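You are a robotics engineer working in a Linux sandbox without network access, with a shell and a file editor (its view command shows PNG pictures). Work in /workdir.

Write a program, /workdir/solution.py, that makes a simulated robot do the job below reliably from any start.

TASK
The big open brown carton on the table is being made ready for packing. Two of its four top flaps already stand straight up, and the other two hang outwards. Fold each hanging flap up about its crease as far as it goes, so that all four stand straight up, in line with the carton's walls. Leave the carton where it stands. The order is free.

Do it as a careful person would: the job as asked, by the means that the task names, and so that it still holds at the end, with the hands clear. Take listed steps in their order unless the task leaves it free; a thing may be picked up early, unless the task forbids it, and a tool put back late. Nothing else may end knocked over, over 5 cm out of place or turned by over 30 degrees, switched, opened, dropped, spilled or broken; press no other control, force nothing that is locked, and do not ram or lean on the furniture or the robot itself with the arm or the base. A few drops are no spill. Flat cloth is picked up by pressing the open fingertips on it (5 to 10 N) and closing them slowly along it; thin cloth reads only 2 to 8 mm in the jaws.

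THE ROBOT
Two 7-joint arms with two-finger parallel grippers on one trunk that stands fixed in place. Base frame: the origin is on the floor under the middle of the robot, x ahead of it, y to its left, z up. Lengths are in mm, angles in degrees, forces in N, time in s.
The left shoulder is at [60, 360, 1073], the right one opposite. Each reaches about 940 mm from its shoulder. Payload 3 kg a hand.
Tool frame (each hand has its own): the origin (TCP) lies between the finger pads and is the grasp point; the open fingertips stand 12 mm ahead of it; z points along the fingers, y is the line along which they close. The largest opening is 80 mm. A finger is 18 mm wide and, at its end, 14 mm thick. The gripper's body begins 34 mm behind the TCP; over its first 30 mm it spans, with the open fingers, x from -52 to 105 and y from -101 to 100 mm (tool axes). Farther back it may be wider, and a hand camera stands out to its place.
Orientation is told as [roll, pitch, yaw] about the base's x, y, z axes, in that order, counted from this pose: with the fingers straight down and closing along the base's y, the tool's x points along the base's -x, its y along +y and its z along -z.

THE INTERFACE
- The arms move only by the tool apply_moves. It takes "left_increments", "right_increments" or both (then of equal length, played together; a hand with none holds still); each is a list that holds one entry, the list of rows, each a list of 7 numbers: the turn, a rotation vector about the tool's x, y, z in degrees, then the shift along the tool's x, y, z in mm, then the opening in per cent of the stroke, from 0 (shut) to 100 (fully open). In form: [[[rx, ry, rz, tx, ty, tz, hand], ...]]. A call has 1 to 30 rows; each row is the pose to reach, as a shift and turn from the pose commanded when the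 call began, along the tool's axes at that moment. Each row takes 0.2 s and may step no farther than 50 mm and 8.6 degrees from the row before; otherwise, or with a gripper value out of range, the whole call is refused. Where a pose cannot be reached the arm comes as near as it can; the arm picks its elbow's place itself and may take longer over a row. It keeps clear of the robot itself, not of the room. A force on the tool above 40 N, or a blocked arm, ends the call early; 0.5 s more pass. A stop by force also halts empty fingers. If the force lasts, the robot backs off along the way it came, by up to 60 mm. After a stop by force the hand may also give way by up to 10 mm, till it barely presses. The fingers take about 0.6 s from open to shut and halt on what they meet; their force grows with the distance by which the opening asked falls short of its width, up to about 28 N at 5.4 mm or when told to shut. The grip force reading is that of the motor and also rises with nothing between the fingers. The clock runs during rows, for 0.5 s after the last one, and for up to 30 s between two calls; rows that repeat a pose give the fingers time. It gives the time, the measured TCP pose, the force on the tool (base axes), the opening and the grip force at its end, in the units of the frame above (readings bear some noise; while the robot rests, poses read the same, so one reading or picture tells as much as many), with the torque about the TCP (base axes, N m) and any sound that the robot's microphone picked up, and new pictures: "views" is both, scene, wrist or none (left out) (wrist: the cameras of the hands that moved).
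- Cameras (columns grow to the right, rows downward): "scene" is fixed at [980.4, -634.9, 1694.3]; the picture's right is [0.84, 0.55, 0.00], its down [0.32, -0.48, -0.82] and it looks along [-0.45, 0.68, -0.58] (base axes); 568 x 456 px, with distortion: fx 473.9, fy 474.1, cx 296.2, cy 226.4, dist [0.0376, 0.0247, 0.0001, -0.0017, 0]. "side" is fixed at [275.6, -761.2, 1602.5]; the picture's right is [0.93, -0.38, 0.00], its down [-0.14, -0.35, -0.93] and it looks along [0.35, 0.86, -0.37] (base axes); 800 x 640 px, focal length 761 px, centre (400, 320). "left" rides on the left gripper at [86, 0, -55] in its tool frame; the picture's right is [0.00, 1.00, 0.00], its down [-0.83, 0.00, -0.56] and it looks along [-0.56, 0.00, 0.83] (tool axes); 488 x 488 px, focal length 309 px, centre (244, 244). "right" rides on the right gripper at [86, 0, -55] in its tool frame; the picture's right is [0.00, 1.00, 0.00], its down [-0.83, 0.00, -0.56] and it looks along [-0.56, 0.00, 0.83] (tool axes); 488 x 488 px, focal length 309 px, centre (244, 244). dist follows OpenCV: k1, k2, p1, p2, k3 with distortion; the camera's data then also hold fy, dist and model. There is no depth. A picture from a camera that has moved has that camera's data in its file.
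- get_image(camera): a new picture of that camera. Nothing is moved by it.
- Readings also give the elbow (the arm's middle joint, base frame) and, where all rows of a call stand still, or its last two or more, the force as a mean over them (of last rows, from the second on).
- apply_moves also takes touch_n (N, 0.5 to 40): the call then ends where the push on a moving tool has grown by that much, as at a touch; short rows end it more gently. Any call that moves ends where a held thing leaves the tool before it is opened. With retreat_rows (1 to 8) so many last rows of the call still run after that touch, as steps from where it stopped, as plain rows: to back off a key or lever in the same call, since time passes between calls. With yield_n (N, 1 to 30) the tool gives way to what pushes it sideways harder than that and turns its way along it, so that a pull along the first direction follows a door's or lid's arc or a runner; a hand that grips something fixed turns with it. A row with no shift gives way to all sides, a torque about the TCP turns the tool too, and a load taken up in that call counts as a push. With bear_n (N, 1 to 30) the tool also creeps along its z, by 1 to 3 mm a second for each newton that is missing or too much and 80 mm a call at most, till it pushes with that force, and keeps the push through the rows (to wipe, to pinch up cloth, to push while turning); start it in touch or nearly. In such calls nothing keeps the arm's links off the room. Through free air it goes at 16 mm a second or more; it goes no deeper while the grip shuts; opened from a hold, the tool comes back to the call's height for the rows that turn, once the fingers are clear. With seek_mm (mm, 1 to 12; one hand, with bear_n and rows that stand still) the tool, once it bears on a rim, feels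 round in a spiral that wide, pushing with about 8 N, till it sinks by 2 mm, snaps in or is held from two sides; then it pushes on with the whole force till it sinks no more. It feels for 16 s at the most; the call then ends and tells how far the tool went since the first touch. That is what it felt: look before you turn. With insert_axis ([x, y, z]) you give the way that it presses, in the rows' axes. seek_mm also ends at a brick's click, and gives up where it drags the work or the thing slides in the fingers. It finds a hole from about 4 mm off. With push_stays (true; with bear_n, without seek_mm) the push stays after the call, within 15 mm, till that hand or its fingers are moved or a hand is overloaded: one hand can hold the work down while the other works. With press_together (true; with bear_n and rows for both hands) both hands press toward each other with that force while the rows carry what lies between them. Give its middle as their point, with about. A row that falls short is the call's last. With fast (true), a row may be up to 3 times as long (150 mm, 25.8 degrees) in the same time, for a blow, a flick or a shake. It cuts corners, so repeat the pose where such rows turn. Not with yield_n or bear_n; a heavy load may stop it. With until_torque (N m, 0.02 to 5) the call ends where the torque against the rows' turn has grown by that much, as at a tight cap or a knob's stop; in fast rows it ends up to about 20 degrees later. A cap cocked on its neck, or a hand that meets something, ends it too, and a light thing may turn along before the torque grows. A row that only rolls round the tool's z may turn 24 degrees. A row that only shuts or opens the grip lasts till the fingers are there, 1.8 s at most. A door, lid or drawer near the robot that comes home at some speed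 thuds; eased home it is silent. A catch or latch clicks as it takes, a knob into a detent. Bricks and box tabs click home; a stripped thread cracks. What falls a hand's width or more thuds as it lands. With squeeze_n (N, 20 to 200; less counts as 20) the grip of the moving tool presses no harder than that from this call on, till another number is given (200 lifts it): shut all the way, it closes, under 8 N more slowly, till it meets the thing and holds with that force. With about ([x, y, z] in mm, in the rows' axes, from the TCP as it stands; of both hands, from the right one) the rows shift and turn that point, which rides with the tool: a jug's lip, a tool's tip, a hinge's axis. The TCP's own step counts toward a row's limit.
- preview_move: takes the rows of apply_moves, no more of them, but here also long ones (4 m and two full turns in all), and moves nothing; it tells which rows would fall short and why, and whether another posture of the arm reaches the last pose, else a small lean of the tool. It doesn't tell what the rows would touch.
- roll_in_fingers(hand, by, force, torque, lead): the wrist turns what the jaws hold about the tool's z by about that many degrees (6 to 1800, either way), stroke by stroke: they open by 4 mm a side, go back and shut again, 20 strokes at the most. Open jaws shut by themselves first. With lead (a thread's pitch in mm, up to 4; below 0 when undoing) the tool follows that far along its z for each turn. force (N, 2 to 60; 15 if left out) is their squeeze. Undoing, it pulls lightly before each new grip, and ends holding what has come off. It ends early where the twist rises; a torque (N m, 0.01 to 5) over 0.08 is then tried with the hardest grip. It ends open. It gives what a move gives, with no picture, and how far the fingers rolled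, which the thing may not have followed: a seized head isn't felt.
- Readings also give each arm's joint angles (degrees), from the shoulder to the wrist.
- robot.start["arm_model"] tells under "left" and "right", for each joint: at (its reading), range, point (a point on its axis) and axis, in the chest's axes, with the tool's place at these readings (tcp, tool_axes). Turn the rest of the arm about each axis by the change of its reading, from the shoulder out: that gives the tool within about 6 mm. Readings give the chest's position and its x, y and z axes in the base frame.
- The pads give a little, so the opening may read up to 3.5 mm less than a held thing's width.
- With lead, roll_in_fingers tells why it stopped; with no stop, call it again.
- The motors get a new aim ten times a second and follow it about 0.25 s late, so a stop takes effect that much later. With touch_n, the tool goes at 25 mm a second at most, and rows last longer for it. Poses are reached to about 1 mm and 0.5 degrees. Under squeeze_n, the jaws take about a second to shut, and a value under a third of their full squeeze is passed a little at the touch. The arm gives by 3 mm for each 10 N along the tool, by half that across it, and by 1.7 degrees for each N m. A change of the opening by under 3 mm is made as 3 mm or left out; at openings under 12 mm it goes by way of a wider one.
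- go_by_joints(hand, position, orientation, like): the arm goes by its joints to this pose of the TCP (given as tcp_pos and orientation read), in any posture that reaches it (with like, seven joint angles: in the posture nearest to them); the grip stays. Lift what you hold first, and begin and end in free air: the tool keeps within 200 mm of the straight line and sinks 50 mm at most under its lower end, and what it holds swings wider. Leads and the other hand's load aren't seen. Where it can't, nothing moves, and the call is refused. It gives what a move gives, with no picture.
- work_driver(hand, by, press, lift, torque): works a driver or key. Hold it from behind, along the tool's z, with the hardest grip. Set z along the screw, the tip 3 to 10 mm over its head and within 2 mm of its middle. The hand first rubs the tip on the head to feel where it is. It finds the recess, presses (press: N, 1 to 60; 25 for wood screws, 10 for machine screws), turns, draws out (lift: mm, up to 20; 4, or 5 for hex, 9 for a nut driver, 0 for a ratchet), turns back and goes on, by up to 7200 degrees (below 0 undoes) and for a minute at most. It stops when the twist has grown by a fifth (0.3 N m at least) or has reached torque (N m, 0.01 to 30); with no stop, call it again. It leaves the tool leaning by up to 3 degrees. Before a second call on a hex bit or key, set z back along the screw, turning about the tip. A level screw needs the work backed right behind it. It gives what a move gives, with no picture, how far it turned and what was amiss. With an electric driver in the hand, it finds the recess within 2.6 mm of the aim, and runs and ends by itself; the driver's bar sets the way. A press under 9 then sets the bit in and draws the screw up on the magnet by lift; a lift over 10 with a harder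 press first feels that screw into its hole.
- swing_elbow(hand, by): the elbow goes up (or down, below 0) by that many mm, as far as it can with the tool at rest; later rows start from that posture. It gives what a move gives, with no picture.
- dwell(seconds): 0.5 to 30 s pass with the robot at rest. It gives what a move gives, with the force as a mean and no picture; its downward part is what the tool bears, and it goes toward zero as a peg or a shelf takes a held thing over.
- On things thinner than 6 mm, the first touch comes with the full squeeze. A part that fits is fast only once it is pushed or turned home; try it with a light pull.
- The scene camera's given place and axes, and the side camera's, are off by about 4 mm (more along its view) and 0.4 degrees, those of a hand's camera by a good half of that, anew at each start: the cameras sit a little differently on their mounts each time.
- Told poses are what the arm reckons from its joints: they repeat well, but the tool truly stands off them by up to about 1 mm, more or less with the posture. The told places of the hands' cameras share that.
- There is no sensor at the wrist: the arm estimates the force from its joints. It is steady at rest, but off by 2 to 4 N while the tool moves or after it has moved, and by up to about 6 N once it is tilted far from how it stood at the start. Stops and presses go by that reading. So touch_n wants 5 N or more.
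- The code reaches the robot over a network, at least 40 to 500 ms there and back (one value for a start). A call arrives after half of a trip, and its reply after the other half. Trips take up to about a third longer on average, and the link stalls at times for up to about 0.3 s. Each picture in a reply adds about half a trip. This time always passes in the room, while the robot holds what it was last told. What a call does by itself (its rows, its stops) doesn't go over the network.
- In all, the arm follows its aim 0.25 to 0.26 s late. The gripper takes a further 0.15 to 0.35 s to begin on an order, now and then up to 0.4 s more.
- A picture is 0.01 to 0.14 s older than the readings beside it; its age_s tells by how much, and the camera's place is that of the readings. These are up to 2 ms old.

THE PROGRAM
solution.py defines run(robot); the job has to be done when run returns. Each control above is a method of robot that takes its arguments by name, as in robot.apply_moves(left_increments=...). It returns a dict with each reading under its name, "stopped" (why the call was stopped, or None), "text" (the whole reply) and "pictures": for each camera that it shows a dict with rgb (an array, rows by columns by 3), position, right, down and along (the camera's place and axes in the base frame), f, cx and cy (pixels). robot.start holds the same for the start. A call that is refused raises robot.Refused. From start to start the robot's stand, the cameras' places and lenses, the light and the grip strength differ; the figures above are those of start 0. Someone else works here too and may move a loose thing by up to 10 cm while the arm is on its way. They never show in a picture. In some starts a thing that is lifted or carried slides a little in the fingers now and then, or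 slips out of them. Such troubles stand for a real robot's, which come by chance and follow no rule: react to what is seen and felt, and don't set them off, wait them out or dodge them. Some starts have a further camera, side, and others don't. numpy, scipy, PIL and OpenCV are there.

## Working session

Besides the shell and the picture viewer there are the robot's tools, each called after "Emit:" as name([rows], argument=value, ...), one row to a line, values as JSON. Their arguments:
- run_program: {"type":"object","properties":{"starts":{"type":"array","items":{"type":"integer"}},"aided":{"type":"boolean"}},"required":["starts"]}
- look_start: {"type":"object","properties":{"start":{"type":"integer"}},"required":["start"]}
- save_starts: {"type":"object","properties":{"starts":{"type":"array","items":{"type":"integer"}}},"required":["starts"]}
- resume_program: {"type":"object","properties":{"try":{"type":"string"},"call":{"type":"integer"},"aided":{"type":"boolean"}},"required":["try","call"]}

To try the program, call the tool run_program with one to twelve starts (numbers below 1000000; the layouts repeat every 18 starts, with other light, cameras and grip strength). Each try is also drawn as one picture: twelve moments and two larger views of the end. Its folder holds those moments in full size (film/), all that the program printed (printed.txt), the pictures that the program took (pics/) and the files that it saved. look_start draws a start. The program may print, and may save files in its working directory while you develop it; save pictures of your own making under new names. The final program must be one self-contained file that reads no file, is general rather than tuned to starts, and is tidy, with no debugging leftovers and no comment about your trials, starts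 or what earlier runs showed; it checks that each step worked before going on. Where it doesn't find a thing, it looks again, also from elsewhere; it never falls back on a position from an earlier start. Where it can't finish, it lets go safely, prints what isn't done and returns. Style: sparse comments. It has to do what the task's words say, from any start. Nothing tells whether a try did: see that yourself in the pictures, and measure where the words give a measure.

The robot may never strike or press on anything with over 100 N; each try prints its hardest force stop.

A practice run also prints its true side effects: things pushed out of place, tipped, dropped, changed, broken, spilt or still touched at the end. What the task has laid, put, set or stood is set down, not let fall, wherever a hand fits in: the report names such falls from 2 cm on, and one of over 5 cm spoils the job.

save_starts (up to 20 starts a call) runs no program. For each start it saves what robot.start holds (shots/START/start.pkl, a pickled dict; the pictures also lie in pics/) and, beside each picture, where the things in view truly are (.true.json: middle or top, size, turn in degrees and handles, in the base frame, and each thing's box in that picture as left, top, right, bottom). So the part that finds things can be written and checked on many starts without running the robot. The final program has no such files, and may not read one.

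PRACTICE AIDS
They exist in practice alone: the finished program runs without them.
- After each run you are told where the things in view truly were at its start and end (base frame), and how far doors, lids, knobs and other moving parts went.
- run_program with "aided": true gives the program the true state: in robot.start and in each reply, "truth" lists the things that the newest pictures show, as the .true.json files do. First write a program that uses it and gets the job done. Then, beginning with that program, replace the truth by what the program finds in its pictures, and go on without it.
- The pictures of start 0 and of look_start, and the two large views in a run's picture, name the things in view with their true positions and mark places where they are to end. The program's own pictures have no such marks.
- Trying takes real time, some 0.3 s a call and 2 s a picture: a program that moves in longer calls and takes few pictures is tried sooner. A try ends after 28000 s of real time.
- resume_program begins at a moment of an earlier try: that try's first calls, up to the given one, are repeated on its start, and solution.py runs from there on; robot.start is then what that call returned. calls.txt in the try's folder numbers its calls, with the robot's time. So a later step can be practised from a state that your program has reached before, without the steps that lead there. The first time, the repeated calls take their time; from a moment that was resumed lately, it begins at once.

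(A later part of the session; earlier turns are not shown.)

```bash
cd /workdir; ls runs/002_start0 runs/002_start0/*; grep '^t ' runs/002_start0/printed.txt | sed 's/, \[593.0, 100.0, 1131.0\]//; s/, \[850.0, -137.0, 1131.0\]//' | cut -c1-220
```

```text
runs/002_start0/calls.txt
runs/002_start0/film.png
runs/002_start0/printed.txt
runs/002_start0/solution.py

runs/002_start0:
calls.txt
film
film.png
pics
printed.txt
solution.py

runs/002_start0/film:
00_0s.png
01_10s.png
02_13s.png
03_21s.png
04_27s.png
05_30s.png
06_37s.png
07_39s.png
08_41s.png
09_42s.png
10_49s.png
11_50s.png

runs/002_start0/pics:
000_left.json
000_left.png
000_right.json
000_right.png
000_scene.json
000_scene.png
000_side.json
000_side.png
001_right.json
001_right.png
001_scene.json
001_scene.png
002_right.json
002_right.png
002_scene.json
002_scene.png
003_scene.json
003_scene.png
004_scene.json
004_scene.png
006_scene.json
006_scene.png
007_scene.json
007_scene.png
008_scene.json
008_scene.png
010_scene.json
010_scene.png
011_right.json
011_right.png
011_scene.json
011_scene.png
012_scene.json
012_scene.png
014_scene.json
014_scene.png
015_scene.json
015_scene.png
016_scene.json
016_scene.png
017_scene.json
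017_scene.png
018_scene.json
018_scene.png
019_scene.json
019_scene.png
020_scene.json
020_scene.png
021_scene.json
021_scene.png
022_scene.json
022_scene.png
023_right.json
023_right.png
023_scene.json
023_scene.png
026_scene.json
026_scene.png
t 7.8 want [ 720. -377.  991.] at [719.5, -376.0, 991.2] F [2.4, -1.6, -2.1] q [-61.1, 64.6, 60.4, 87.5, 30.8, 76.7, -115.1] None [('right flap', 125.3), ('back flap', 125.3)]
t 9.7 want [ 720.  -268.1 1005.9] at [719.7, -267.8, 1005.8] F [2.2, -1.8, -1.6] q [-57.0, 61.7, 64.4, 96.4, 35.5, 64.3, -116.1] None [('right flap', 125.3), ('back flap', 125.3)]
t 12.2 want [ 720. -319. 1120.] at [720.3, -319.1, 1120.0] F [1.7, 0.0, -2.3] q [-63.1, 54.2, 69.6, 92.3, 37.2, 72.7, -107.2] None [('right flap', 125.4), ('back flap', 89.8)]
t 13.4 want [ 720.  -304.6 1062.6] at [720.1, -304.2, 1062.5] F [0.9, -0.6, -2.3] q [-60.8, 57.7, 66.7, 94.4, 36.1, 69.6, -111.7] None [('right flap', 125.4), ('back flap', 89.8)]
t 17.8 want [ 720.  -304.6 1062.6] at [720.2, -304.5, 1062.6] F [1.0, -1.0, -2.1] q [-60.8, 57.7, 66.7, 94.4, 36.1, 69.6, -111.7] None [('right flap', 125.4), ('back flap', 89.8)]
t 21.0 want [ 720.  -277.1 1246.5] at [719.9, -277.1, 1246.5] F [2.1, -2.1, -3.1] q [-59.6, 40.4, 72.6, 84.6, 34.2, 74.9, -92.4] None [('right flap', 125.4), ('back flap', 45.8)]
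t 22.3 want [ 720.  -301.8 1208.7] at [719.7, -300.9, 1208.6] F [1.8, -0.6, -1.8] q [-61.9, 43.8, 71.9, 87.6, 35.2, 74.6, -97.4] None [('right flap', 125.4), ('back flap', 45.7)]
t 26.7 want [ 720.  -301.8 1208.7] at [720.0, -301.3, 1208.5] F [0.5, -0.5, -1.0] q [-61.9, 43.8, 71.8, 87.5, 35.1, 74.6, -97.3] None [('right flap', 125.4), ('back flap', 45.7)]
t 29.3 want [ 720.  -185.7 1301.1] at [719.9, -185.4, 1301.4] F [1.3, -2.3, -2.8] q [-50.8, 36.7, 73.2, 80.5, 34.5, 70.2, -85.1] None [('right flap', 125.5), ('back flap', 10.5)]
t 30.4 want [ 720.  -213.9 1292.1] at [719.9, -213.2, 1291.9] F [1.3, -0.6, -1.8] q [-53.5, 37.3, 73.1, 81.2, 34.6, 72.2, -86.8] None [('right flap', 125.5), ('back flap', 10.5)]
t 34.8 want [ 720.  -213.9 1292.1] at [720.0, -213.4, 1292.0] F [0.9, -1.3, -1.9] q [-53.4, 37.2, 73.1, 81.1, 34.5, 72.2, -86.7] None [('right flap', 125.5), ('back flap', 10.5)]
t 36.4 want [ 720.  -168.3 1305.1] at [720.2, -168.3, 1305.2] F [2.3, -2.0, -1.9] q [-48.8, 36.5, 72.9, 80.1, 34.6, 69.0, -84.2] None [('right flap', 125.5), ('back flap', 4.7)]
t 37.3 want [ 720.  -162.3 1305.1] at [719.7, -162.2, 1305.1] F [1.2, -2.7, -2.9] q [-48.4, 36.4, 73.0, 80.3, 34.7, 68.3, -84.1] None [('right flap', 125.5), ('back flap', 3.0)]
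t 38.1 want [ 720.  -158.3 1305.1] at [720.1, -158.6, 1305.0] F [2.5, -2.2, -2.9] q [-47.9, 36.4, 72.9, 80.2, 34.7, 68.0, -84.0] None [('right flap', 125.5), ('back flap', 1.9)]
t 38.9 want [ 720.  -155.3 1305.1] at [719.9, -155.9, 1305.3] F [1.7, -3.0, -2.8] q [-47.6, 36.4, 72.8, 80.2, 34.7, 67.8, -83.9] None [('right flap', 125.5), ('back flap', 1.1)]
t 39.8 want [ 720.  -152.3 1305.1] at [719.6, -152.6, 1305.1] F [2.3, -2.8, -2.1] q [-47.3, 36.4, 72.8, 80.3, 34.7, 67.5, -83.9] None [('right flap', 125.6), ('back flap', -0.0)]
t 40.6 want [ 720.  -149.3 1305.1] at [720.6, -151.5, 1305.3] F [0.9, -5.4, -2.6] q [-47.0, 36.5, 72.7, 80.1, 34.6, 67.3, -83.8] None [('right flap', 125.6, [592.0, 102.0, 1131.0]), ('back flap', -0.0, [849.0, -136.0, 11
t 41.5 want [ 720.  -146.3 1305.1] at [720.6, -148.0, 1305.4] F [0.8, -6.4, -2.7] q [-46.7, 36.4, 72.7, 80.1, 34.6, 67.0, -83.7] None [('right flap', 125.7, [591.0, 106.0, 1131.0]), ('back flap', -0.0, [846.0, -134.0, 11
t 42.3 want [ 720.  -143.3 1305.1] at [720.5, -145.3, 1305.4] F [1.5, -5.8, -2.7] q [-46.4, 36.4, 72.6, 80.1, 34.6, 66.7, -83.6] None [('right flap', 125.7, [590.0, 110.0, 1131.0]), ('back flap', -0.0, [843.0, -132.0, 11
t 43.7 want [ 720.  -208.3 1305.1] at [719.8, -207.8, 1305.5] F [-0.7, 0.7, -1.9] q [-52.9, 37.8, 74.3, 79.5, 33.3, 72.3, -84.7] None [('right flap', 125.7, [590.0, 110.0, 1131.0]), ('back flap', -0.0, [843.0, -132.0, 11
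t 50.2 want [ 720.  -208.3 1305.1] at [719.9, -208.1, 1305.4] F [-1.0, 0.3, -2.0] q [-52.8, 37.8, 74.2, 79.5, 33.3, 72.3, -84.7] None [('right flap', 125.7, [590.0, 110.0, 1131.0]), ('back flap', -0.0, [843.0, -132.0, 11
```

View /workdir/runs/002_start0/film.png

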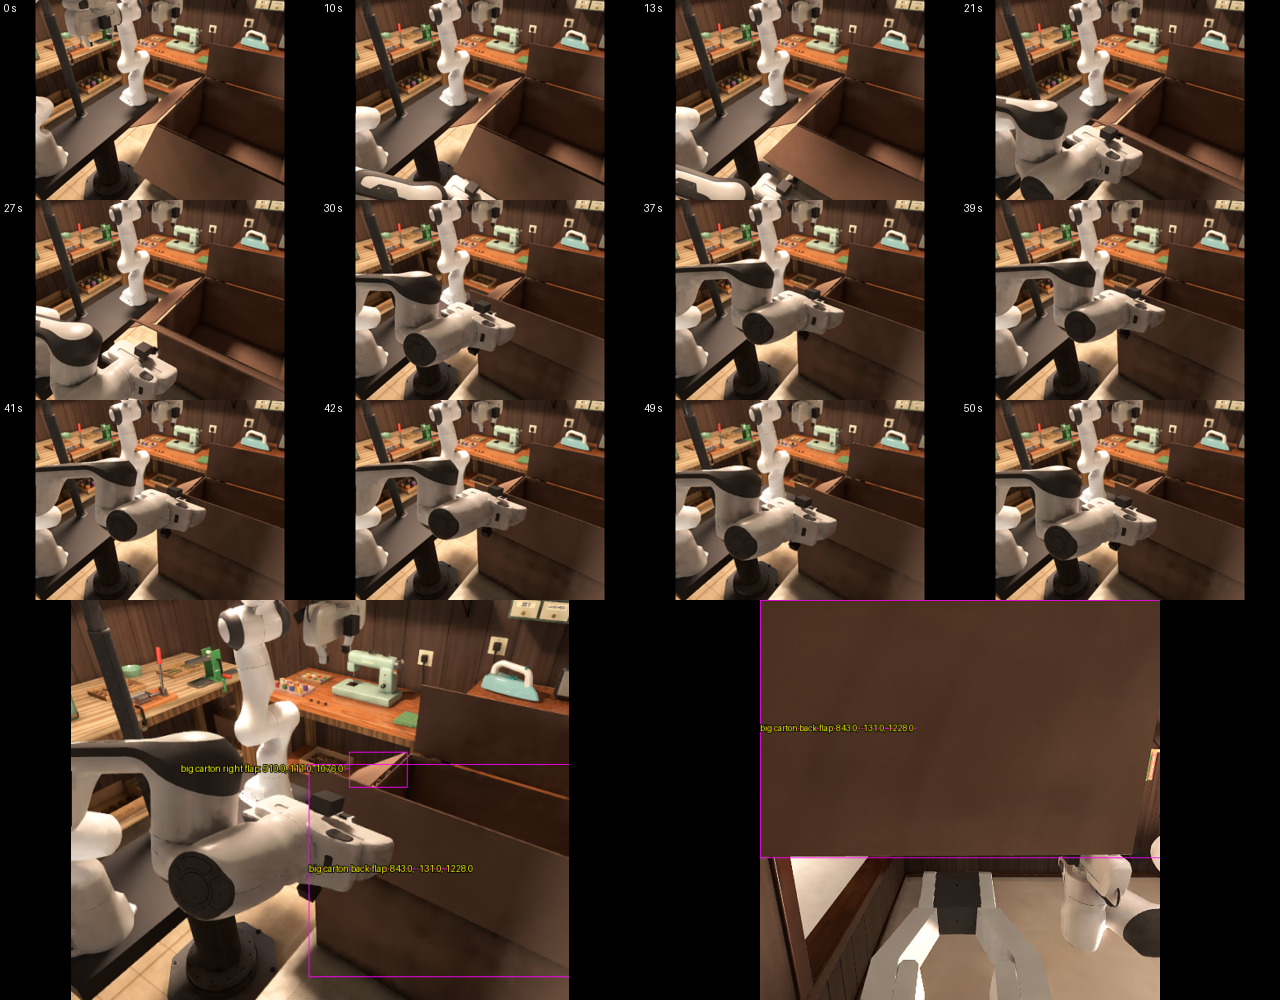

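```bash
cd /workdir; cat > dev/z1.py <<'E'
import pickle, numpy as np, cv2
s=pickle.load(open('shots/2/start.pkl','rb'))
def proj(c,P):
    d=np.asarray(P,float)-c['position'];z=d@c['along']
    return np.stack([c['cx']+c['f']*(d@c['right'])/z,c['cy']+c['f']*(d@c['down'])/z],-1)
ims=[]
for cam in ('left','right'):
    c=s['pictures'][cam];k=2
    im=cv2.resize(c['rgb'][:,:,::-1],None,fx=k,fy=k,interpolation=cv2.INTER_CUBIC)
    im=(255*(im/255.)**0.7).astype(np.uint8)
    y0,y1=150-237,150+237
    a=np.radians(125.3);w=194
    pts=[(593,y0,1131),(593,y1,1131),(1107,y0,1131),(1107,y1,1131),(593-w*np.sin(a),y0,1131+w*np.cos(a)),(593-w*np.sin(a),y1,1131+w*np.cos(a)),(593,y0-w*np.sin(a),1131+w*np.cos(a)),(1107,y0-w*np.sin(a),1131+w*np.cos(a)),(593,y1,1131+w),(1107,y1,1131+w)]
    for p in proj(c,pts): cv2.circle(im,tuple(np.round(p*k-0.5).astype(int)),2,(0,255,0),-1)
    ims.append(im[200:])
cv2.imwrite('dev/v.png',np.hstack(ims))
E
python3 dev/z1.py
```

```text
(no output)
```

View /workdir/dev/v.png

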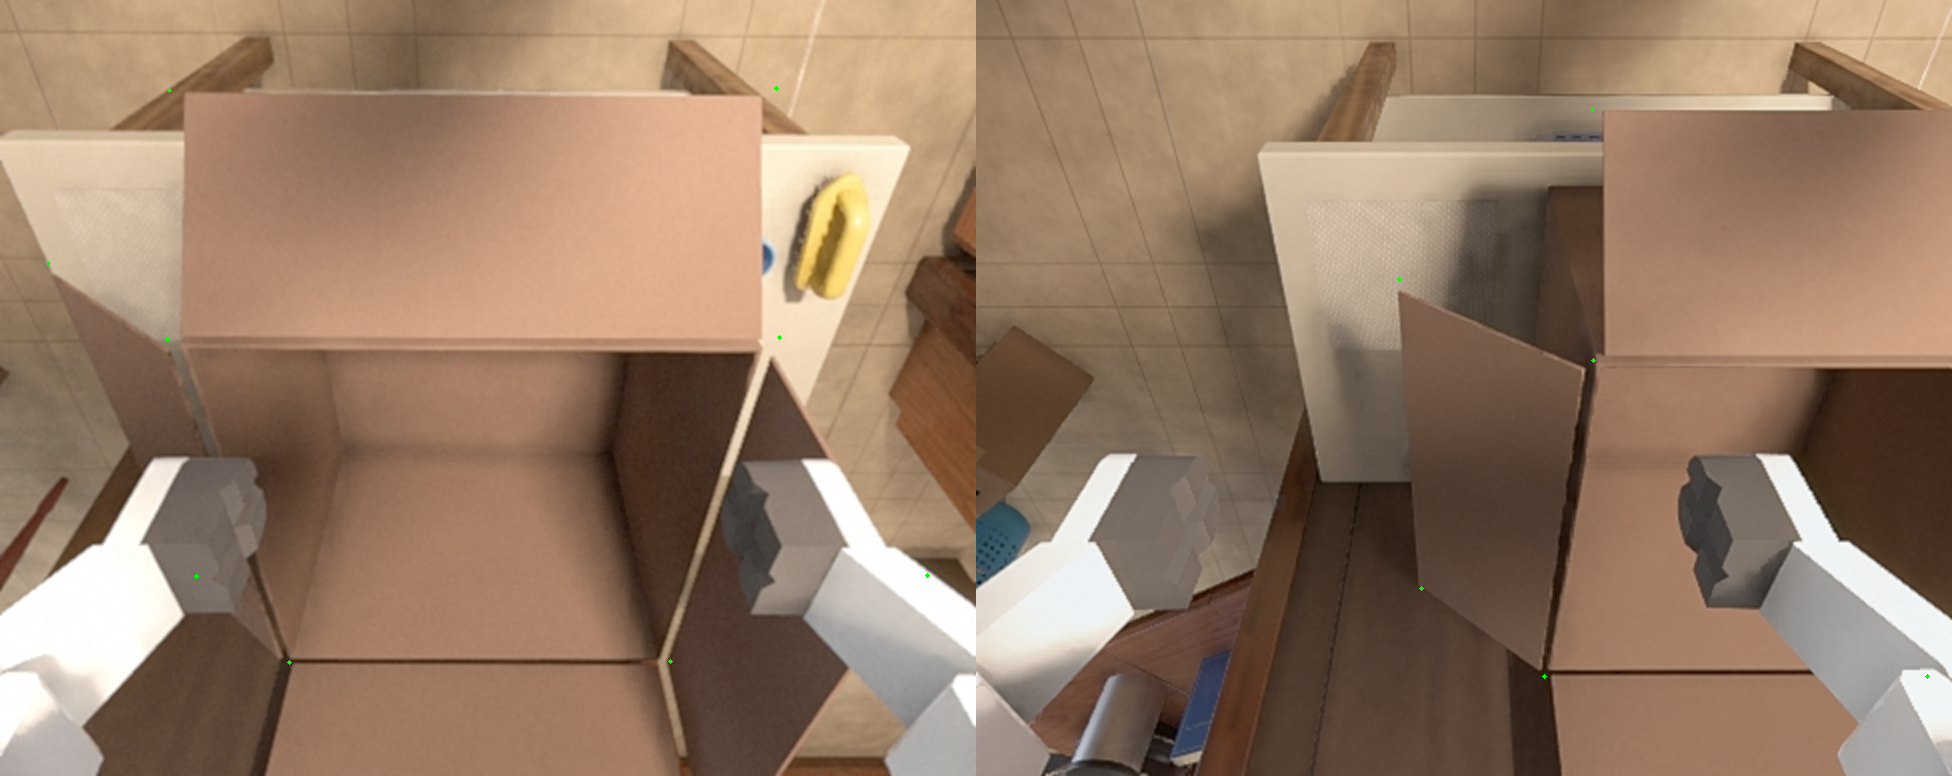

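```bash
cd /workdir; cat > solution.py <<'E'
import numpy as np, pickle
from scipy.spatial.transform import Rotation as Rot
R0=np.diag([-1.,1,-1]); Z=np.array([0,0,1.])
def axes(pose):
    return Rot.from_euler('yz',[pose[4],pose[3]],degrees=True).as_matrix()@R0
class Arm:
    def __init__(s,robot,hand):
        s.robot,s.hand=robot,hand
        r=robot.start
        s.pose=np.r_[r[hand+'_tcp_pos'],r[hand+'_orientation'][2],r[hand+'_orientation'][1]]
    def go(s,poses,step=40,grip=0,hold=0,**kw):
        path=[];p=s.pose
        for p1 in poses:
            p1=np.array(p1,float)
            n=int(max(np.linalg.norm((p1-p)[:3])/step,np.linalg.norm((p1-p)[3:])/7))+1
            path+=[p+(p1-p)*k/n for k in range(1,n+1)]
            p=p1
        path+=[p]*hold
        for i in range(0,len(path),30):
            part=path[i:i+30];R=axes(s.pose)
            rows=[[*map(float,Rot.from_matrix(R.T@axes(p)).as_rotvec(degrees=True)),*map(float,R.T@(p-s.pose)[:3]),grip] for p in part]
            r=s.robot.apply_moves(**{s.hand+'_increments':[rows]},**kw)
            s.pose=part[-1]
            print('t',r['time'],s.hand[0],s.pose.round(1),'err',(r[s.hand+'_tcp_pos']-s.pose[:3]).round(1),'F',r.get(s.hand+'_mean force',r[s.hand+'_wrist_force']),'q',np.round(r[s.hand+'_joint angles']).astype(int),r['stopped'],[(t['now'],*t['pivot'][:2]) for t in r.get('truth',[]) if 'now' in t and t['name'][11] in 'rb'])
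            if r['stopped']:
                print(r['text']); raise SystemExit
        return r
LOOKS=[]
def look(robot,tag):
    pics={}
    for c in ('left','right','scene','side'):
        r=robot.get_image(camera=c); pics[c]=r['pictures'][c]
        tr={t['name']:t for t in r['truth']}; pics[c]['truth']=tr
    LOOKS.append((tag,pics)); pickle.dump(LOOKS,open('looks.pkl','wb'))
def run(robot):
    tr={t['name']:t for t in robot.start['truth']}
    A=Arm(robot,'right');B=Arm(robot,'left')
    LB=[400,400,1490,-25,-5];LA=[500,-330,1450,55,-5]
    B.go([LB]);A.go([LA])
    look(robot,'over')
    for name,az,top in (('back',90,False),('right',0,True)):
        f=tr[f'big carton {name} flap']
        H=np.array(f['pivot']); inw=np.array([np.cos(np.radians(az)),np.sin(np.radians(az)),0])
        if name=='back': H[0]-=60
        def pose(a,under=0,back=0):
            dn=np.interp(a,[0,75,125,170],[30,15,12,-20]); d=np.radians(dn); ar=np.radians(a)
            z=inw*np.cos(d)-Z*np.sin(d); up=inw*np.sin(d)+Z*np.cos(d)
            along=-inw*np.sin(ar)+Z*np.cos(ar); n=-inw*np.cos(ar)-Z*np.sin(ar)
            c=H+192*along+24*(z if a>90-dn else -along)+n*1.5
            return np.r_[c-(12+back)*z-(9+under)*up,*((az+180,90-dn) if top else (az,dn-90))]
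        a0=f['now']
        p=pose(a0,18,70)
        hi=p.copy();hi[2]=1400;hi[4]*=0.4
        mid=p.copy();mid[2]=1150;mid[4]*=0.8
        A.go([hi]);A.go([mid]);A.go([p])
        look(robot,name+'_pre')
        A.go([pose(a0,18)],step=20)
        A.go([pose(a) for a in np.linspace(a0,70,10)],step=20,views='scene')
        A.go([pose(a) for a in np.linspace(65,8,10)],step=20,views='scene')
        look(robot,name+'_8')
        for a in np.arange(4,-2.1,-0.5):
            A.go([pose(a)],hold=3,views='scene')
        A.go([pose(0,0,70)],step=20)
        look(robot,name+'_0')
        p=pose(0,0,70);p[2]=1420;p[4]*=0.5
        A.go([p])
        A.go([LA])
        look(robot,name+'_over')
E
```

```text
(no output)
```

Emit:
run_program(starts=[0], aided=true)

```text
start 0: the program ran to its end; ended at 90 s after 82 calls; force stops 0; side effects: none; picture: runs/003_start0/film.png
truly, at the start (base frame, mm): big carton right flap middle [513.0, 100.0, 1076.0], turned to 125.3 degrees (shut 0.0, open 172.0); big carton back flap middle [850.0, -217.0, 1076.0], turned to 125.3 degrees (shut 0.0, open 172.0)
truly, at the end (base frame, mm): big carton right flap middle [513.0, 100.0, 1076.0], turned to 125.3 degrees (shut 0.0, open 172.0); big carton back flap middle [850.0, -217.0, 1076.0], turned to 125.3 degrees (shut 0.0, open 172.0)
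truly, parts that move: big carton right flap turns from 0 (shut) to 172 (open) degrees: 125.3 at the start, 125.3 to 125.3 on the way, 125.3 at the end; big carton back flap turns from 0 (shut) to 172 (open) degrees: 125.3 at the start, 125.3 to 125.3 on the way, 125.3 at the end
r [ 567.8  100.  1296.7  180.    60.6] err [ -31.5 -122.8  -29.7] F [-0.44, 1.13, -1.81] q [ 90   5 -41  94 -48  89 -89] None [(125.3, 593.0, 100.0), (125.3, 850.0, -137.0)]
t 68.0 r [ 569.3  100.  1296.9  180.    60.5] err [ -32.2 -123.9  -30.3] F [-0.69, 1.17, -1.75] q [ 90   5 -41  94 -48  89 -89] None [(125.3, 593.0, 100.0), (125.3, 850.0, -137.0)]
t 69.4 r [ 570.8  100.  1296.9  180.    60.4] err [ -31.8 -124.3  -30.3] F [-1.37, 1.57, -1.23] q [ 90   6 -41  94 -48  89 -90] None [(125.3, 593.0, 100.0), (125.3, 850.0, -137.0)]
t 70.8 r [ 572.2  100.  1297.   180.    60.3] err [ -32.3 -126.   -31. ] F [-0.7, 1.28, 0.28] q [ 90   6 -41  94 -48  89 -90] None [(125.3, 593.0, 100.0), (125.3, 850.0, -137.0)]
t 72.3 r [ 573.7  100.  1297.1  180.    60.2] err [ -33.2 -126.8  -31.4] F [-0.73, 2.09, 0.07] q [ 89   5 -41  94 -48  89 -90] None [(125.3, 593.0, 100.0), (125.3, 850.0, -137.0)]
t 73.7 r [ 575.1  100.  1297.2  180.    60.1] err [ -33.7 -127.8  -31.4] F [-1.03, 1.89, -1.07] q [ 89   5 -41  94 -48  89 -90] None [(125.3, 593.0, 100.0), (125.3, 850.0, -137.0)]
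t 75.2 r [ 576.6  100.  1297.2  180.    60. ] err [ -33.5 -128.1  -31.6] F [-0.94, 2.16, -0.68] q [ 89   6 -41  94 -48  88 -90] None [(125.3, 593.0, 100.0), (125.3, 850.0, -137.0)]
t 76.6 r [ 578.1  100.  1297.2  180.    60. ] err [ -34.2 -129.1  -31.3] F [-1.6, 2.0, -0.15] q [ 89   5 -41  94 -48  88 -90] None [(125.3, 593.0, 100.0), (125.3, 850.0, -137.0)]
t 78.0 r [ 579.5  100.  1297.2  180.    60. ] err [ -34.7 -130.2  -31.7] F [-1.35, 2.01, -0.02] q [ 89   5 -41  94 -48  88 -90] None [(125.3, 593.0, 100.0), (125.3, 850.0, -137.0)]
t 79.5 r [ 581.   100.  1297.2  180.    60. ] err [ -35.  -132.3  -32.5] F [-1.25, 1.21, 1.34] q [ 89   5 -41  95 -48  88 -90] None [(125.3, 593.0, 100.0), (125.3, 850.0, -137.0)]
t 80.9 r [ 582.5  100.  1297.2  180.    60. ] err [ -35.3 -132.6  -32.7] F [-0.53, 0.71, 1.17] q [ 89   5 -41  95 -48  88 -90] None [(125.3, 593.0, 100.0), (125.3, 850.0, -137.0)]
t 82.3 r [ 516.   100.  1332.2  180.    60. ] err [-10.4 -88.4 -22.4] F [-0.4, 0.9, -1.5] q [ 96  10 -44  84 -44  96 -93] None [(125.3, 593.0, 100.0), (125.3, 850.0, -137.0)]
t 84.7 r [ 516.  100. 1420.  180.   30.] err [  5.4 -88.9 -36.8] F [0.2, 0.4, -1.0] q [  66   34  -42   30   -5  122 -114] None [(125.3, 593.0, 100.0), (125.3, 850.0, -137.0)]
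t 89.8 r [ 500. -330. 1450.   55.   -5.] err [-266.4   32.3   19.7] F [0.6, 0.7, -0.3] q [ 68 -42 -15  87 -11 137  35] None [(125.3, 593.0, 100.0), (125.3, 850.0, -137.0)]
```

```bash
cd /workdir; grep '^t ' runs/003_start0/printed.txt | cut -c1-150 | awk 'NR<=12 || (NR>=21 && NR<=33)'; head -c 1500 runs/003_start0/calls.txt
```

```text
t 1.8 l [ 400.  400. 1490.  -25.   -5.] err [-0.3  0.2 -0.3] F [-0.5, -2.6, 0.8] q [  6 -20  -9  74  -1 121 -28] None [(125.3, 593.0, 100.0), (125.3, 
t 4.0 r [ 500. -330. 1450.   55.   -5.] err [-0.3  0.3  0.1] F [-0.6, 0.1, -1.9] q [ 22  -8 -17  69   2 115 -49] None [(125.3, 593.0, 100.0), (125.3, 
t 6.2 r [ 790.  -355.1 1400.    90.   -31.3] err [-149.6   13.    25.5] F [1.6, -0.5, -2.1] q [  0  29 -18  24  31 123 -68] None [(125.3, 593.0, 100.0
t 8.7 r [ 790.  -355.1 1150.    90.   -62.6] err [-168.9  -43.1   32.8] F [0.6, -1.3, -2.0] q [   4   -2  -22  112   50   77 -106] None [(125.3, 593.0
t 10.2 r [ 790.  -355.1 1004.2   90.   -78.2] err [-179.1  -76.    36.4] F [1.5, 0.3, -2.8] q [  -2   11  -25  120   69   82 -131] None [(125.3, 593.0
t 12.1 r [ 790.  -286.6  989.9   90.   -78.2] err [-159.5  -84.5   21.4] F [0.9, 0.1, -1.7] q [   2   13  -21  122   75   76 -133] None [(125.3, 593.0
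t 16.3 r [ 790.  -309.4 1181.7   90.   -74. ] err [-152.3  -39.6   20.8] F [0.6, -0.9, -0.7] q [   4   -1  -19  113   62   77 -107] None [(125.3, 593.
t 19.0 r [ 790.  -176.7 1294.9   90.   -61.6] err [-103.8  -25.   -13.7] F [1.1, -0.2, -1.9] q [ 12   4  -9  95  48  69 -81] None [(125.3, 593.0, 100.
t 20.9 r [ 790.  -165.1 1296.5   90.   -60.8] err [-100.   -24.6  -16.3] F [0.73, 0.02, -1.18] q [ 13   4  -8  94  48  68 -80] None [(125.3, 593.0, 10
t 22.3 r [ 790.  -163.6 1296.6   90.   -60.7] err [-99.8 -24.8 -16.3] F [-0.44, -1.05, -0.07] q [ 13   4  -8  94  48  68 -80] None [(125.3, 593.0, 100
t 23.8 r [ 790.  -162.2 1296.7   90.   -60.6] err [-98.9 -25.4 -16.2] F [-0.84, -1.69, 0.57] q [ 13   5  -8  93  48  68 -80] None [(125.3, 593.0, 100.
t 25.2 r [ 790.  -160.7 1296.9   90.   -60.5] err [-99.1 -25.4 -17. ] F [-0.09, -2.47, -1.63] q [ 13   5  -8  93  48  68 -80] None [(125.3, 593.0, 100
t 38.2 r [ 790.  -147.5 1297.2   90.   -60. ] err [-95.2 -26.2 -20.4] F [2.58, -1.06, -3.01] q [ 14   6  -8  92  47  67 -79] None [(125.3, 593.0, 100.
t 39.6 r [ 790.  -214.  1332.2   90.   -60. ] err [-112.5  -13.2   -5.5] F [0.8, 0.2, -0.8] q [ 10   3 -10  89  46  75 -78] None [(125.3, 593.0, 100.0
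t 42.0 r [ 790. -214. 1420.   90.  -30.] err [-106.9    2.7  -23.7] F [-0.4, 0.2, -2.1] q [ 10  30  -9  30  26 110 -58] None [(125.3, 593.0, 100.0), (
t 44.4 r [ 500. -330. 1450.   55.   -5.] err [-127.2  103.6   -6.9] F [-0.2, -0.9, -1.0] q [ 31 -23  -2  85  -7 119 -12] None [(125.3, 593.0, 100.0), 
t 49.5 r [ 374.9  100.  1400.   180.    31.3] err [  6.4  27.4 -49.9] F [0.3, 0.9, -1.2] q [ 81  34 -34  32 -11 126 -96] None [(125.3, 593.0, 100.0), 
t 51.7 r [ 374.9  100.  1150.   180.    62.6] err [-25.7  13.2 -46. ] F [1.1, 1.0, -0.2] q [104  19 -33 101 -41  95 -64] None [(125.3, 593.0, 100.0), 
t 52.9 r [ 374.9  100.  1004.2  180.    78.2] err [-37.9   7.9   5.4] F [1.4, 2.6, -0.2] q [106  28 -32 106 -43  91 -55] None [(125.3, 593.0, 100.0), 
t 54.9 r [443.4 100.  989.9 180.   78.2] err [-59.2 -38.5  -4.7] F [-0.8, 5.1, 1.2] q [102  26 -34 114 -48  83 -53] None [(125.3, 593.0, 100.0), (125.
t 59.0 r [ 420.6  100.  1181.7  180.    74. ] err [-14.6 -24.1  -4.8] F [-0.8, 3.2, -1.3] q [103  13 -36 101 -51  97 -71] None [(125.3, 593.0, 100.0),
t 61.7 r [ 553.3  100.  1294.9  180.    61.6] err [ -27.9 -113.8  -27.3] F [-0.9, 1.7, -1.8] q [ 91   6 -40  94 -48  91 -88] None [(125.3, 593.0, 100.
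t 63.7 r [ 564.9  100.  1296.5  180.    60.8] err [ -30.7 -120.9  -29.5] F [-1.34, 2.61, -0.97] q [ 90   5 -41  94 -48  90 -89] None [(125.3, 593.0, 1
t 65.1 r [ 566.4  100.  1296.6  180.    60.7] err [ -30.8 -121.7  -29.8] F [-0.86, 1.93, -0.66] q [ 90   6 -41  94 -48  89 -89] None [(125.3, 593.0, 1
t 66.5 r [ 567.8  100.  1296.7  180.    60.6] err [ -31.5 -122.8  -29.7] F [-0.44, 1.13, -1.81] q [ 90   5 -41  94 -48  89 -89] None [(125.3, 593.0, 1
1 1.8 s apply_moves
2 4.0 s apply_moves
3 4.1 s get_image
4 4.2 s get_image
5 4.3 s get_image
6 4.4 s get_image
7 6.2 s apply_moves
8 8.7 s apply_moves
9 10.2 s apply_moves
10 10.3 s get_image
11 10.4 s get_image
12 10.6 s get_image
13 10.7 s get_image
14 12.1 s apply_moves
15 16.3 s apply_moves
16 19.0 s apply_moves
17 19.1 s get_image
18 19.2 s get_image
19 19.3 s get_image
20 19.4 s get_image
21 20.9 s apply_moves
22 22.3 s apply_moves
23 23.8 s apply_moves
24 25.2 s apply_moves
25 26.6 s apply_moves
26 28.1 s apply_moves
27 29.5 s apply_moves
28 30.9 s apply_moves
29 32.4 s apply_moves
30 33.8 s apply_moves
31 35.3 s apply_moves
32 36.7 s apply_moves
33 38.2 s apply_moves
34 39.6 s apply_moves
35 39.7 s get_image
36 39.8 s get_image
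37 40.0 s get_image
38 40.1 s get_image
39 42.0 s apply_moves
40 44.4 s apply_moves
41 44.7 s get_image
42 44.8 s get_image
43 44.9 s get_image
44 45.0 s get_image
45 49.5 s apply_moves
46 51.7 s apply_moves
47 52.9 s apply_moves
48 53.0 s get_image
49 53.1 s get_image
50 53.2 s get_image
51 53.4 s get_image
52 54.9 s apply_moves
53 59.0 s apply_moves
54 61.7 s apply_moves
55 61.8 s get_image
56 61.9 s get_image
57 62.1 s get_image
58 62.2 s get_image
59 63.7 s apply_moves
60 65.1 s apply_moves
61 66.5 s apply_moves
62 68.0 s apply_moves
63 69.4 s apply_moves
64 70.8 s apply_moves
65 72.3 s apply_moves
66 73.7 s apply_moves
67 75.2 s apply_moves
68 76.6 s apply_moves
69 78.0 s apply_moves
70 79.5 s apply_moves
71 80.9 s apply_moves
72 82.3 s a
```

```bash
cd /workdir; python3 - <<'E'
s=open('solution.py').read()
s=s.replace("""            if r['stopped']:
""","""            if r['stopped'] or np.linalg.norm(r[s.hand+'_tcp_pos']-s.pose[:3])>5:
""")
s=s.replace("LB=[400,400,1490,-25,-5];LA=[500,-330,1450,55,-5]","cy=tr['big carton right flap']['pivot'][1]\n    LB=[380,cy+300,1490,-25,-5];LA=[470,cy-237-200,1450,55,-5]")
s=s.replace("H[0]-=60","H[0]-=120")
s=s.replace("[30,15,12,-20]","[22,15,12,-20]")
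s=s.replace("""        hi=p.copy();hi[2]=1400;hi[4]*=0.4
        mid=p.copy();mid[2]=1150;mid[4]*=0.8
        A.go([hi]);A.go([mid]);A.go([p])
""","""        mid=p.copy();mid[2]=1200;mid[4]*=0.8
        A.go([mid]);A.go([p])
""")
s=s.replace("""        p=pose(0,0,70);p[2]=1420;p[4]*=0.5
        A.go([p])
""","")
s=s.replace("A.go([pose(0,0,70)],step=20)","p=pose(0);p[:3]-=inw*90\n        A.go([p],step=20)")
open('solution.py','w').write(s)
E
```

```text
(no output)
```

Emit:
run_program(starts=[0,1], aided=true)

```text
start 0: the program ran to its end; ended at 89 s after 78 calls; force stops 0; side effects: none; picture: runs/004_start0/film.png
truly, at the start (base frame, mm): big carton right flap middle [513.0, 100.0, 1076.0], turned to 125.3 degrees (shut 0.0, open 172.0); big carton back flap middle [850.0, -217.0, 1076.0], turned to 125.3 degrees (shut 0.0, open 172.0)
truly, at the end (base frame, mm): big carton right flap middle [597.0, 103.0, 1228.0], turned to -0.0 degrees (shut 0.0, open 172.0); big carton back flap middle [851.0, -134.0, 1228.0], turned to -0.0 degrees (shut 0.0, open 172.0)
truly, parts that move: big carton right flap turns from 0 (shut) to 172 (open) degrees: 125.3 at the start, -0 to 125.8 on the way, -0 at the end; big carton back flap turns from 0 (shut) to 172 (open) degrees: 125.3 at the start, -0 to 125.3 on the way, -0 at the end; big carton front flap turns from 0 (shut) to 172 (open) degrees: -0 at the start, -0 to -0 on the way, -0 at the end
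 F [-0.75, 2.17, -0.85] q [ 43   2   8 102 -74  48 -90] None [(3.7, 592.0, 103.0), (-0.0, 848.0, -135.0)]
t 65.7 r [ 566.8  100.  1294.7  180.    68.3] err [-0.9  0.5 -0.9] F [0.05, 2.55, -0.41] q [ 43   2   8 102 -74  48 -90] None [(3.6, 592.0, 103.0), (-0.0, 848.0, -135.0)]
t 67.1 r [ 568.2  100.  1294.8  180.    68.3] err [-0.3 -0.2 -0.8] F [0.03, 2.64, -0.89] q [ 42   2   8 102 -74  48 -90] None [(3.1, 592.0, 103.0), (-0.0, 848.0, -135.0)]
t 68.5 r [ 569.7  100.  1294.9  180.    68.2] err [-0.1  0.2 -0.8] F [0.69, 3.1, -1.13] q [ 42   3   7 102 -74  48 -90] None [(2.5, 592.0, 103.0), (-0.0, 848.0, -135.0)]
t 70.0 r [ 571.2  100.  1294.9  180.    68.2] err [-0.5 -0.2 -0.7] F [0.27, 2.71, -0.9] q [ 42   3   7 102 -74  48 -90] None [(2.0, 592.0, 103.0), (-0.0, 848.0, -135.0)]
t 71.4 r [ 572.6  100.  1295.   180.    68.1] err [-0.7  0.4 -0.8] F [-1.14, 1.9, -1.64] q [ 42   3   7 101 -74  48 -91] None [(1.7, 592.0, 103.0), (-0.0, 848.0, -135.0)]
t 72.8 r [ 574.1  100.  1295.1  180.    68.1] err [-0.5  0.  -0.5] F [-1.43, 1.48, -1.66] q [ 42   3   7 101 -73  48 -91] None [(1.1, 592.0, 103.0), (-0.0, 848.0, -135.0)]
t 74.3 r [ 575.5  100.  1295.1  180.    68. ] err [ 0.5  0.6 -0.9] F [-0.57, 0.8, -0.96] q [ 42   3   7 101 -74  48 -91] None [(0.4, 592.0, 103.0), (-0.0, 848.0, -135.0)]
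t 75.7 r [ 577.   100.  1295.2  180.    68. ] err [-0.4  0.4 -0.9] F [-1.82, -0.14, -1.14] q [ 42   4   7 100 -73  48 -91] None [(-0.0, 592.0, 103.0), (-0.0, 848.0, -135.0)]
t 77.2 r [ 578.5  100.  1295.2  180.    68. ] err [-1.8  0.7 -0.7] F [-3.92, 0.09, -1.04] q [ 42   4   7 100 -74  48 -91] None [(-0.0, 592.0, 103.0), (-0.0, 848.0, -135.0)]
t 78.6 r [ 579.9  100.  1295.2  180.    68. ] err [-3.   1.1 -0.3] F [-5.86, 0.32, -0.88] q [ 42   4   7 100 -73  48 -91] None [(-0.0, 592.0, 103.0), (-0.0, 848.0, -135.0)]
t 80.0 r [ 581.4  100.  1295.1  180.    68. ] err [-3.   1.3 -0.8] F [-4.81, 1.09, -0.31] q [ 42   4   7 100 -74  48 -91] None [(-0.0, 594.0, 103.0), (-0.0, 850.0, -135.0)]
t 81.5 r [ 582.9  100.  1295.1  180.    68. ] err [-2.8  1.6  0.2] F [-4.69, 0.23, 0.14] q [ 42   4   7 100 -73  48 -91] None [(-0.0, 596.0, 103.0), (-0.0, 851.0, -135.0)]
t 83.1 r [ 487.   100.  1295.2  180.    68. ] err [-1.   0.1 -1.2] F [2.4, 2.6, -1.3] q [ 45  -6  12 111 -72  54 -87] None [(-0.0, 596.0, 103.0), (-0.0, 851.0, -135.0)]
t 88.5 r [ 470. -337. 1450.   55.   -5.] err [ 0.1  0.5 -0.6] F [0.7, 1.2, -1.7] q [ 24 -14 -17  75   0 115 -48] None [(-0.0, 596.0, 103.0), (-0.0, 851.0, -135.0)]

start 1: the program ran to its end; ended at 87 s after 78 calls; force stops 0; side effects: none; picture: runs/004_start1/film.png
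truly, at the start (base frame, mm): big carton right flap middle [513.0, 200.0, 1076.0], turned to 125.3 degrees (shut 0.0, open 172.0); big carton back flap middle [850.0, -117.0, 1076.0], turned to 125.3 degrees (shut 0.0, open 172.0)
truly, at the end (base frame, mm): big carton right flap middle [597.0, 204.0, 1228.0], turned to -0.0 degrees (shut 0.0, open 172.0); big carton back flap middle [852.0, -34.0, 1228.0], turned to -0.0 degrees (shut 0.0, open 172.0)
truly, parts that move: big carton right flap turns from 0 (shut) to 172 (open) degrees: 125.3 at the start, -0 to 125.9 on the way, -0 at the end; big carton back flap turns from 0 (shut) to 172 (open) degrees: 125.3 at the start, -0 to 125.3 on the way, -0 at the end; big carton front flap turns from 0 (shut) to 172 (open) degrees: -0 at the start, -0 to -0 on the way, -0 at the end
-0.2 -0.5] F [-0.03, 0.19, -0.8] q [ 43  18  17  82 -76  59 -92] None [(3.5, 592.0, 204.0), (-0.0, 847.0, -35.0)]
t 63.0 r [ 566.8  200.  1294.7  180.    68.3] err [-0.9 -0.3 -0.7] F [-0.31, 0.9, -1.81] q [ 43  18  17  82 -75  59 -92] None [(3.4, 592.0, 204.0), (-0.0, 847.0, -35.0)]
t 64.5 r [ 568.2  200.  1294.8  180.    68.3] err [-0.5  0.  -0.8] F [-0.09, -0.3, -1.46] q [ 43  18  17  82 -75  59 -92] None [(2.9, 592.0, 204.0), (-0.0, 847.0, -35.0)]
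t 66.0 r [ 569.7  200.  1294.9  180.    68.2] err [-0.6  0.1 -0.8] F [0.14, -0.25, -1.62] q [ 43  19  17  81 -75  59 -93] None [(2.4, 592.0, 204.0), (-0.0, 847.0, -35.0)]
t 67.4 r [ 571.2  200.  1294.9  180.    68.2] err [-0.9 -0.2 -0.7] F [-1.4, 0.28, -1.89] q [ 43  19  17  81 -75  59 -93] None [(2.0, 592.0, 204.0), (-0.0, 847.0, -35.0)]
t 68.9 r [ 572.6  200.  1295.   180.    68.1] err [-0.7 -0.2 -0.9] F [-0.38, 0.71, -1.67] q [ 43  19  17  81 -75  59 -93] None [(1.5, 592.0, 204.0), (-0.0, 847.0, -35.0)]
t 70.4 r [ 574.1  200.  1295.1  180.    68.1] err [-0.6  0.  -0.9] F [-0.92, 1.46, -1.21] q [ 43  19  17  81 -75  59 -93] None [(1.0, 592.0, 204.0), (-0.0, 847.0, -35.0)]
t 71.8 r [ 575.5  200.  1295.1  180.    68. ] err [ 0.1 -0.2 -0.6] F [-0.25, -0.51, -0.9] q [ 43  19  17  80 -75  59 -93] None [(0.2, 592.0, 204.0), (-0.0, 847.0, -35.0)]
t 73.3 r [ 577.   200.  1295.2  180.    68. ] err [-0.7 -0.1 -0.3] F [-2.66, 0.3, -1.51] q [ 43  19  17  80 -75  58 -93] None [(-0.0, 592.0, 204.0), (-0.0, 847.0, -35.0)]
t 74.8 r [ 578.5  200.  1295.2  180.    68. ] err [-2.2  0.3  0. ] F [-3.42, 0.22, -1.78] q [ 43  20  17  80 -75  58 -93] None [(-0.0, 592.0, 204.0), (-0.0, 847.0, -35.0)]
t 76.2 r [ 579.9  200.  1295.2  180.    68. ] err [-2.1  0.6  0.3] F [-4.82, -0.16, -1.91] q [ 43  20  17  80 -75  58 -93] None [(-0.0, 593.0, 204.0), (-0.0, 849.0, -35.0)]
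t 77.7 r [ 581.4  200.  1295.1  180.    68. ] err [-2.6  0.6 -0.1] F [-6.33, 0.16, -2.43] q [ 43  20  17  80 -75  58 -93] None [(-0.0, 595.0, 204.0), (-0.0, 850.0, -35.0)]
t 79.1 r [ 582.9  200.  1295.1  180.    68. ] err [-2.6  0.7  0.1] F [-5.25, 1.44, -1.5] q [ 43  20  17  79 -75  58 -94] None [(-0.0, 596.0, 204.0), (-0.0, 852.0, -35.0)]
t 80.8 r [ 487.   200.  1295.2  180.    68. ] err [-0.5 -0.1 -0.5] F [-0.1, 2.0, -2.3] q [ 46  10  19  92 -74  64 -88] None [(-0.0, 596.0, 204.0), (-0.0, 852.0, -35.0)]
t 86.3 r [ 470. -237. 1450.   55.   -5.] err [ 0.5  0.3 -0.6] F [0.0, -0.3, 1.6] q [ 18 -10  -3  73   3 114 -38] None [(-0.0, 596.0, 204.0), (-0.0, 852.0, -35.0)]
```

```bash
cd /workdir; grep '^t ' runs/004_start0/printed.txt | cut -c1-175 | sed 's/ None//; s/  */ /g' | awk 'NR<=29'; ls runs/004_start0
```

```text
t 2.6 l [ 380. 400. 1490. -25. -5.] err [ 0.4 -0.4 0.3] F [0.1, -0.9, 1.7] q [ 7 -22 -9 76 -1 122 -27] [(125.3, 593.0, 100.0), (125.3, 850.0, -137.0)]
t 4.7 r [ 470. -337. 1450. 55. -5.] err [-0.2 -0.3 -0.3] F [-0.2, 1.1, -0.3] q [ 24 -13 -18 75 0 115 -48] [(125.3, 593.0, 100.0), (125.3, 850.0, -137.0)]
t 8.6 r [ 730. -355.1 1200. 90. -62.6] err [-0.5 0.5 0.6] F [1.7, -2.7, -3.0] q [ 7 30 -32 74 73 107 -111] [(125.3, 593.0, 100.0), (125.3, 850.0, -137.0
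t 10.4 r [ 730. -355.1 1004.2 90. -78.2] err [ 0.1 -0.6 -0.3] F [1.9, -0.8, -3.4] q [ 3 44 -28 84 85 108 -131] [(125.3, 593.0, 100.0), (125.3, 850.0, -137.
t 13.1 r [ 730. -286.6 989.9 90. -78.2] err [-0.4 -1. 0.6] F [1.9, -1.9, -1.8] q [ 8 42 -25 89 86 102 -132] [(125.3, 593.0, 100.0), (125.3, 850.0, -137.
t 17.3 r [ 730. -309.3 1181.6 90. -74.5] err [-0.3 -0.6 -0.4] F [1.5, -0.7, -3.9] q [ 9 29 -30 83 83 106 -114] [(125.4, 593.0, 100.0), (70.3, 850.0, -137.0
t 19.9 r [ 730. -176.3 1293.1 90. -68.7] err [ 0. -0.5 0.1] F [1.0, -1.8, -2.5] q [ 18 23 -26 74 78 95 -98] [(125.5, 593.0, 100.0), (7.8, 850.0, -137.0)]
t 21.9 r [ 730. -164.7 1294.5 90. -68.4] err [ 0.1 -0.5 -0.1] F [2.28, -2.2, -2.94] q [ 19 23 -26 74 78 93 -97] [(125.5, 593.0, 100.0), (4.2, 850.0, -137.0)]
t 23.3 r [ 730. -163.2 1294.7 90. -68.3] err [ 0.3 -0.8 -0.1] F [1.58, -2.04, -2.42] q [ 19 23 -26 74 78 93 -97] [(125.5, 593.0, 100.0), (3.9, 850.0, -137.0)]
t 24.8 r [ 730. -161.8 1294.8 90. -68.3] err [ 0.7 -0.7 -0.3] F [0.57, -1.92, -3.21] q [ 19 23 -26 74 78 93 -97] [(125.5, 593.0, 100.0), (3.3, 850.0, -137.0)]
t 26.2 r [ 730. -160.3 1294.9 90. -68.2] err [ 0.8 -0.8 -0.4] F [0.91, -1.41, -2.7] q [ 20 24 -26 74 78 93 -96] [(125.6, 593.0, 100.0), (2.9, 850.0, -137.0)]
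t 27.6 r [ 730. -158.8 1294.9 90. -68.2] err [ 0.5 -0.3 -0.3] F [1.02, -2.41, -2.7] q [ 20 23 -26 74 78 93 -96] [(125.6, 593.0, 100.0), (2.2, 850.0, -137.0)]
t 29.1 r [ 730. -157.4 1295. 90. -68.1] err [-0.1 -0.7 -0.5] F [1.15, -1.81, -2.86] q [ 20 23 -26 74 78 93 -96] [(125.6, 593.0, 100.0), (1.9, 850.0, -137.0)]
t 30.5 r [ 730. -155.9 1295.1 90. -68.1] err [ 0.1 -1.1 -0.7] F [0.34, -2.14, -3.64] q [ 20 23 -26 74 78 93 -96] [(125.7, 593.0, 100.0), (1.4, 850.0, -137.0)]
t 32.0 r [ 730. -154.5 1295.1 90. -68. ] err [ 0.4 -0.9 -0.4] F [1.25, -2.87, -2.86] q [ 20 23 -25 74 78 93 -96] [(125.7, 593.0, 100.0), (0.8, 850.0, -137.0)]
t 33.4 r [ 730. -153. 1295.2 90. -68. ] err [ 0.7 -0.7 0.2] F [1.91, -2.67, -1.82] q [ 20 24 -25 74 78 92 -96] [(125.7, 593.0, 100.0), (0.3, 850.0, -137.0)]
t 34.8 r [ 730. -151.5 1295.2 90. -68. ] err [ 0.1 -1.4 0.1] F [1.95, -2.22, -1.97] q [ 20 23 -25 74 78 92 -96] [(125.7, 593.0, 100.0), (0.1, 850.0, -137.0)]
t 36.3 r [ 730. -150.1 1295.2 90. -68. ] err [ 0.5 -2.5 0.2] F [1.47, -4.76, -2.0] q [ 20 23 -25 74 78 92 -96] [(125.7, 593.0, 100.0), (-0.0, 850.0, -137.0)]
t 37.7 r [ 730. -148.6 1295.1 90. -68. ] err [ 0.9 -3. -0.4] F [1.67, -5.25, -1.27] q [ 20 23 -25 74 78 92 -96] [(125.8, 593.0, 102.0), (-0.0, 849.0, -136.0)]
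t 39.1 r [ 730. -147.1 1295.1 90. -68. ] err [ 0.6 -3.6 -0.2] F [1.47, -5.13, -1.59] q [ 20 23 -25 74 78 92 -96] [(125.8, 592.0, 103.0), (-0.0, 848.0, -135.0)]
t 40.8 r [ 730. -243. 1295.2 90. -68. ] err [-0.1 -0. -0.3] F [0.6, 0.9, -2.3] q [ 14 25 -29 72 79 102 -99] [(125.8, 592.0, 103.0), (-0.0, 848.0, -135.0)]
t 44.8 r [ 470. -337. 1450. 55. -5.] err [-0.2 0.9 -0.2] F [-0.4, -0.5, -1.0] q [ 24 -14 -17 75 -1 115 -48] [(125.8, 592.0, 103.0), (-0.0, 848.0, -135.0)]
t 50.9 r [ 374.9 100. 1200. 180. 62.6] err [ 0.4 -0.2 -1. ] F [0.1, 3.3, -1.5] q [ 52 -12 16 126 -68 59 -76] [(125.8, 592.0, 103.0), (-0.0, 848.0, -135.0)]
t 52.6 r [ 374.9 100. 1004.2 180. 78.2] err [ 0. -1. -0.7] F [2.6, 2.1, -1.6] q [ 52 9 21 135 -98 73 -38] [(125.8, 592.0, 103.0), (-0.0, 848.0, -135.0)]
t 54.6 r [443.4 100. 989.9 180. 78.2] err [ 0.4 -0.9 -0.8] F [0.3, 2.5, -0.4] q [ 51 14 14 130 -105 68 -37] [(125.8, 592.0, 103.0), (-0.0, 848.0, -135.0)]
t 59.5 r [ 420.7 100. 1181.6 180. 74.5] err [ 0.2 0.3 -0.6] F [1.9, 1.4, -2.5] q [ 50 -7 15 127 -87 60 -64] [(70.3, 592.0, 103.0), (-0.0, 848.0, -135.0)]
t 62.2 r [ 553.7 100. 1293.1 180. 68.7] err [ 0.3 -0.2 -0.4] F [-0.7, 1.4, -1.2] q [ 43 1 8 104 -74 49 -89] [(7.7, 592.0, 103.0), (-0.0, 848.0, -135.0)]
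t 64.2 r [ 565.3 100. 1294.5 180. 68.4] err [-0. -0.4 -0.8] F [-0.75, 2.17, -0.85] q [ 43 2 8 102 -74 48 -90] [(3.7, 592.0, 103.0), (-0.0, 848.0, -135.0)]
t 65.7 r [ 566.8 100. 1294.7 180. 68.3] err [-0.9 0.5 -0.9] F [0.05, 2.55, -0.41] q [ 43 2 8 102 -74 48 -90] [(3.6, 592.0, 103.0), (-0.0, 848.0, -135.0)]
calls.txt
film
film.png
looks.pkl
pics
printed.txt
solution.py
```

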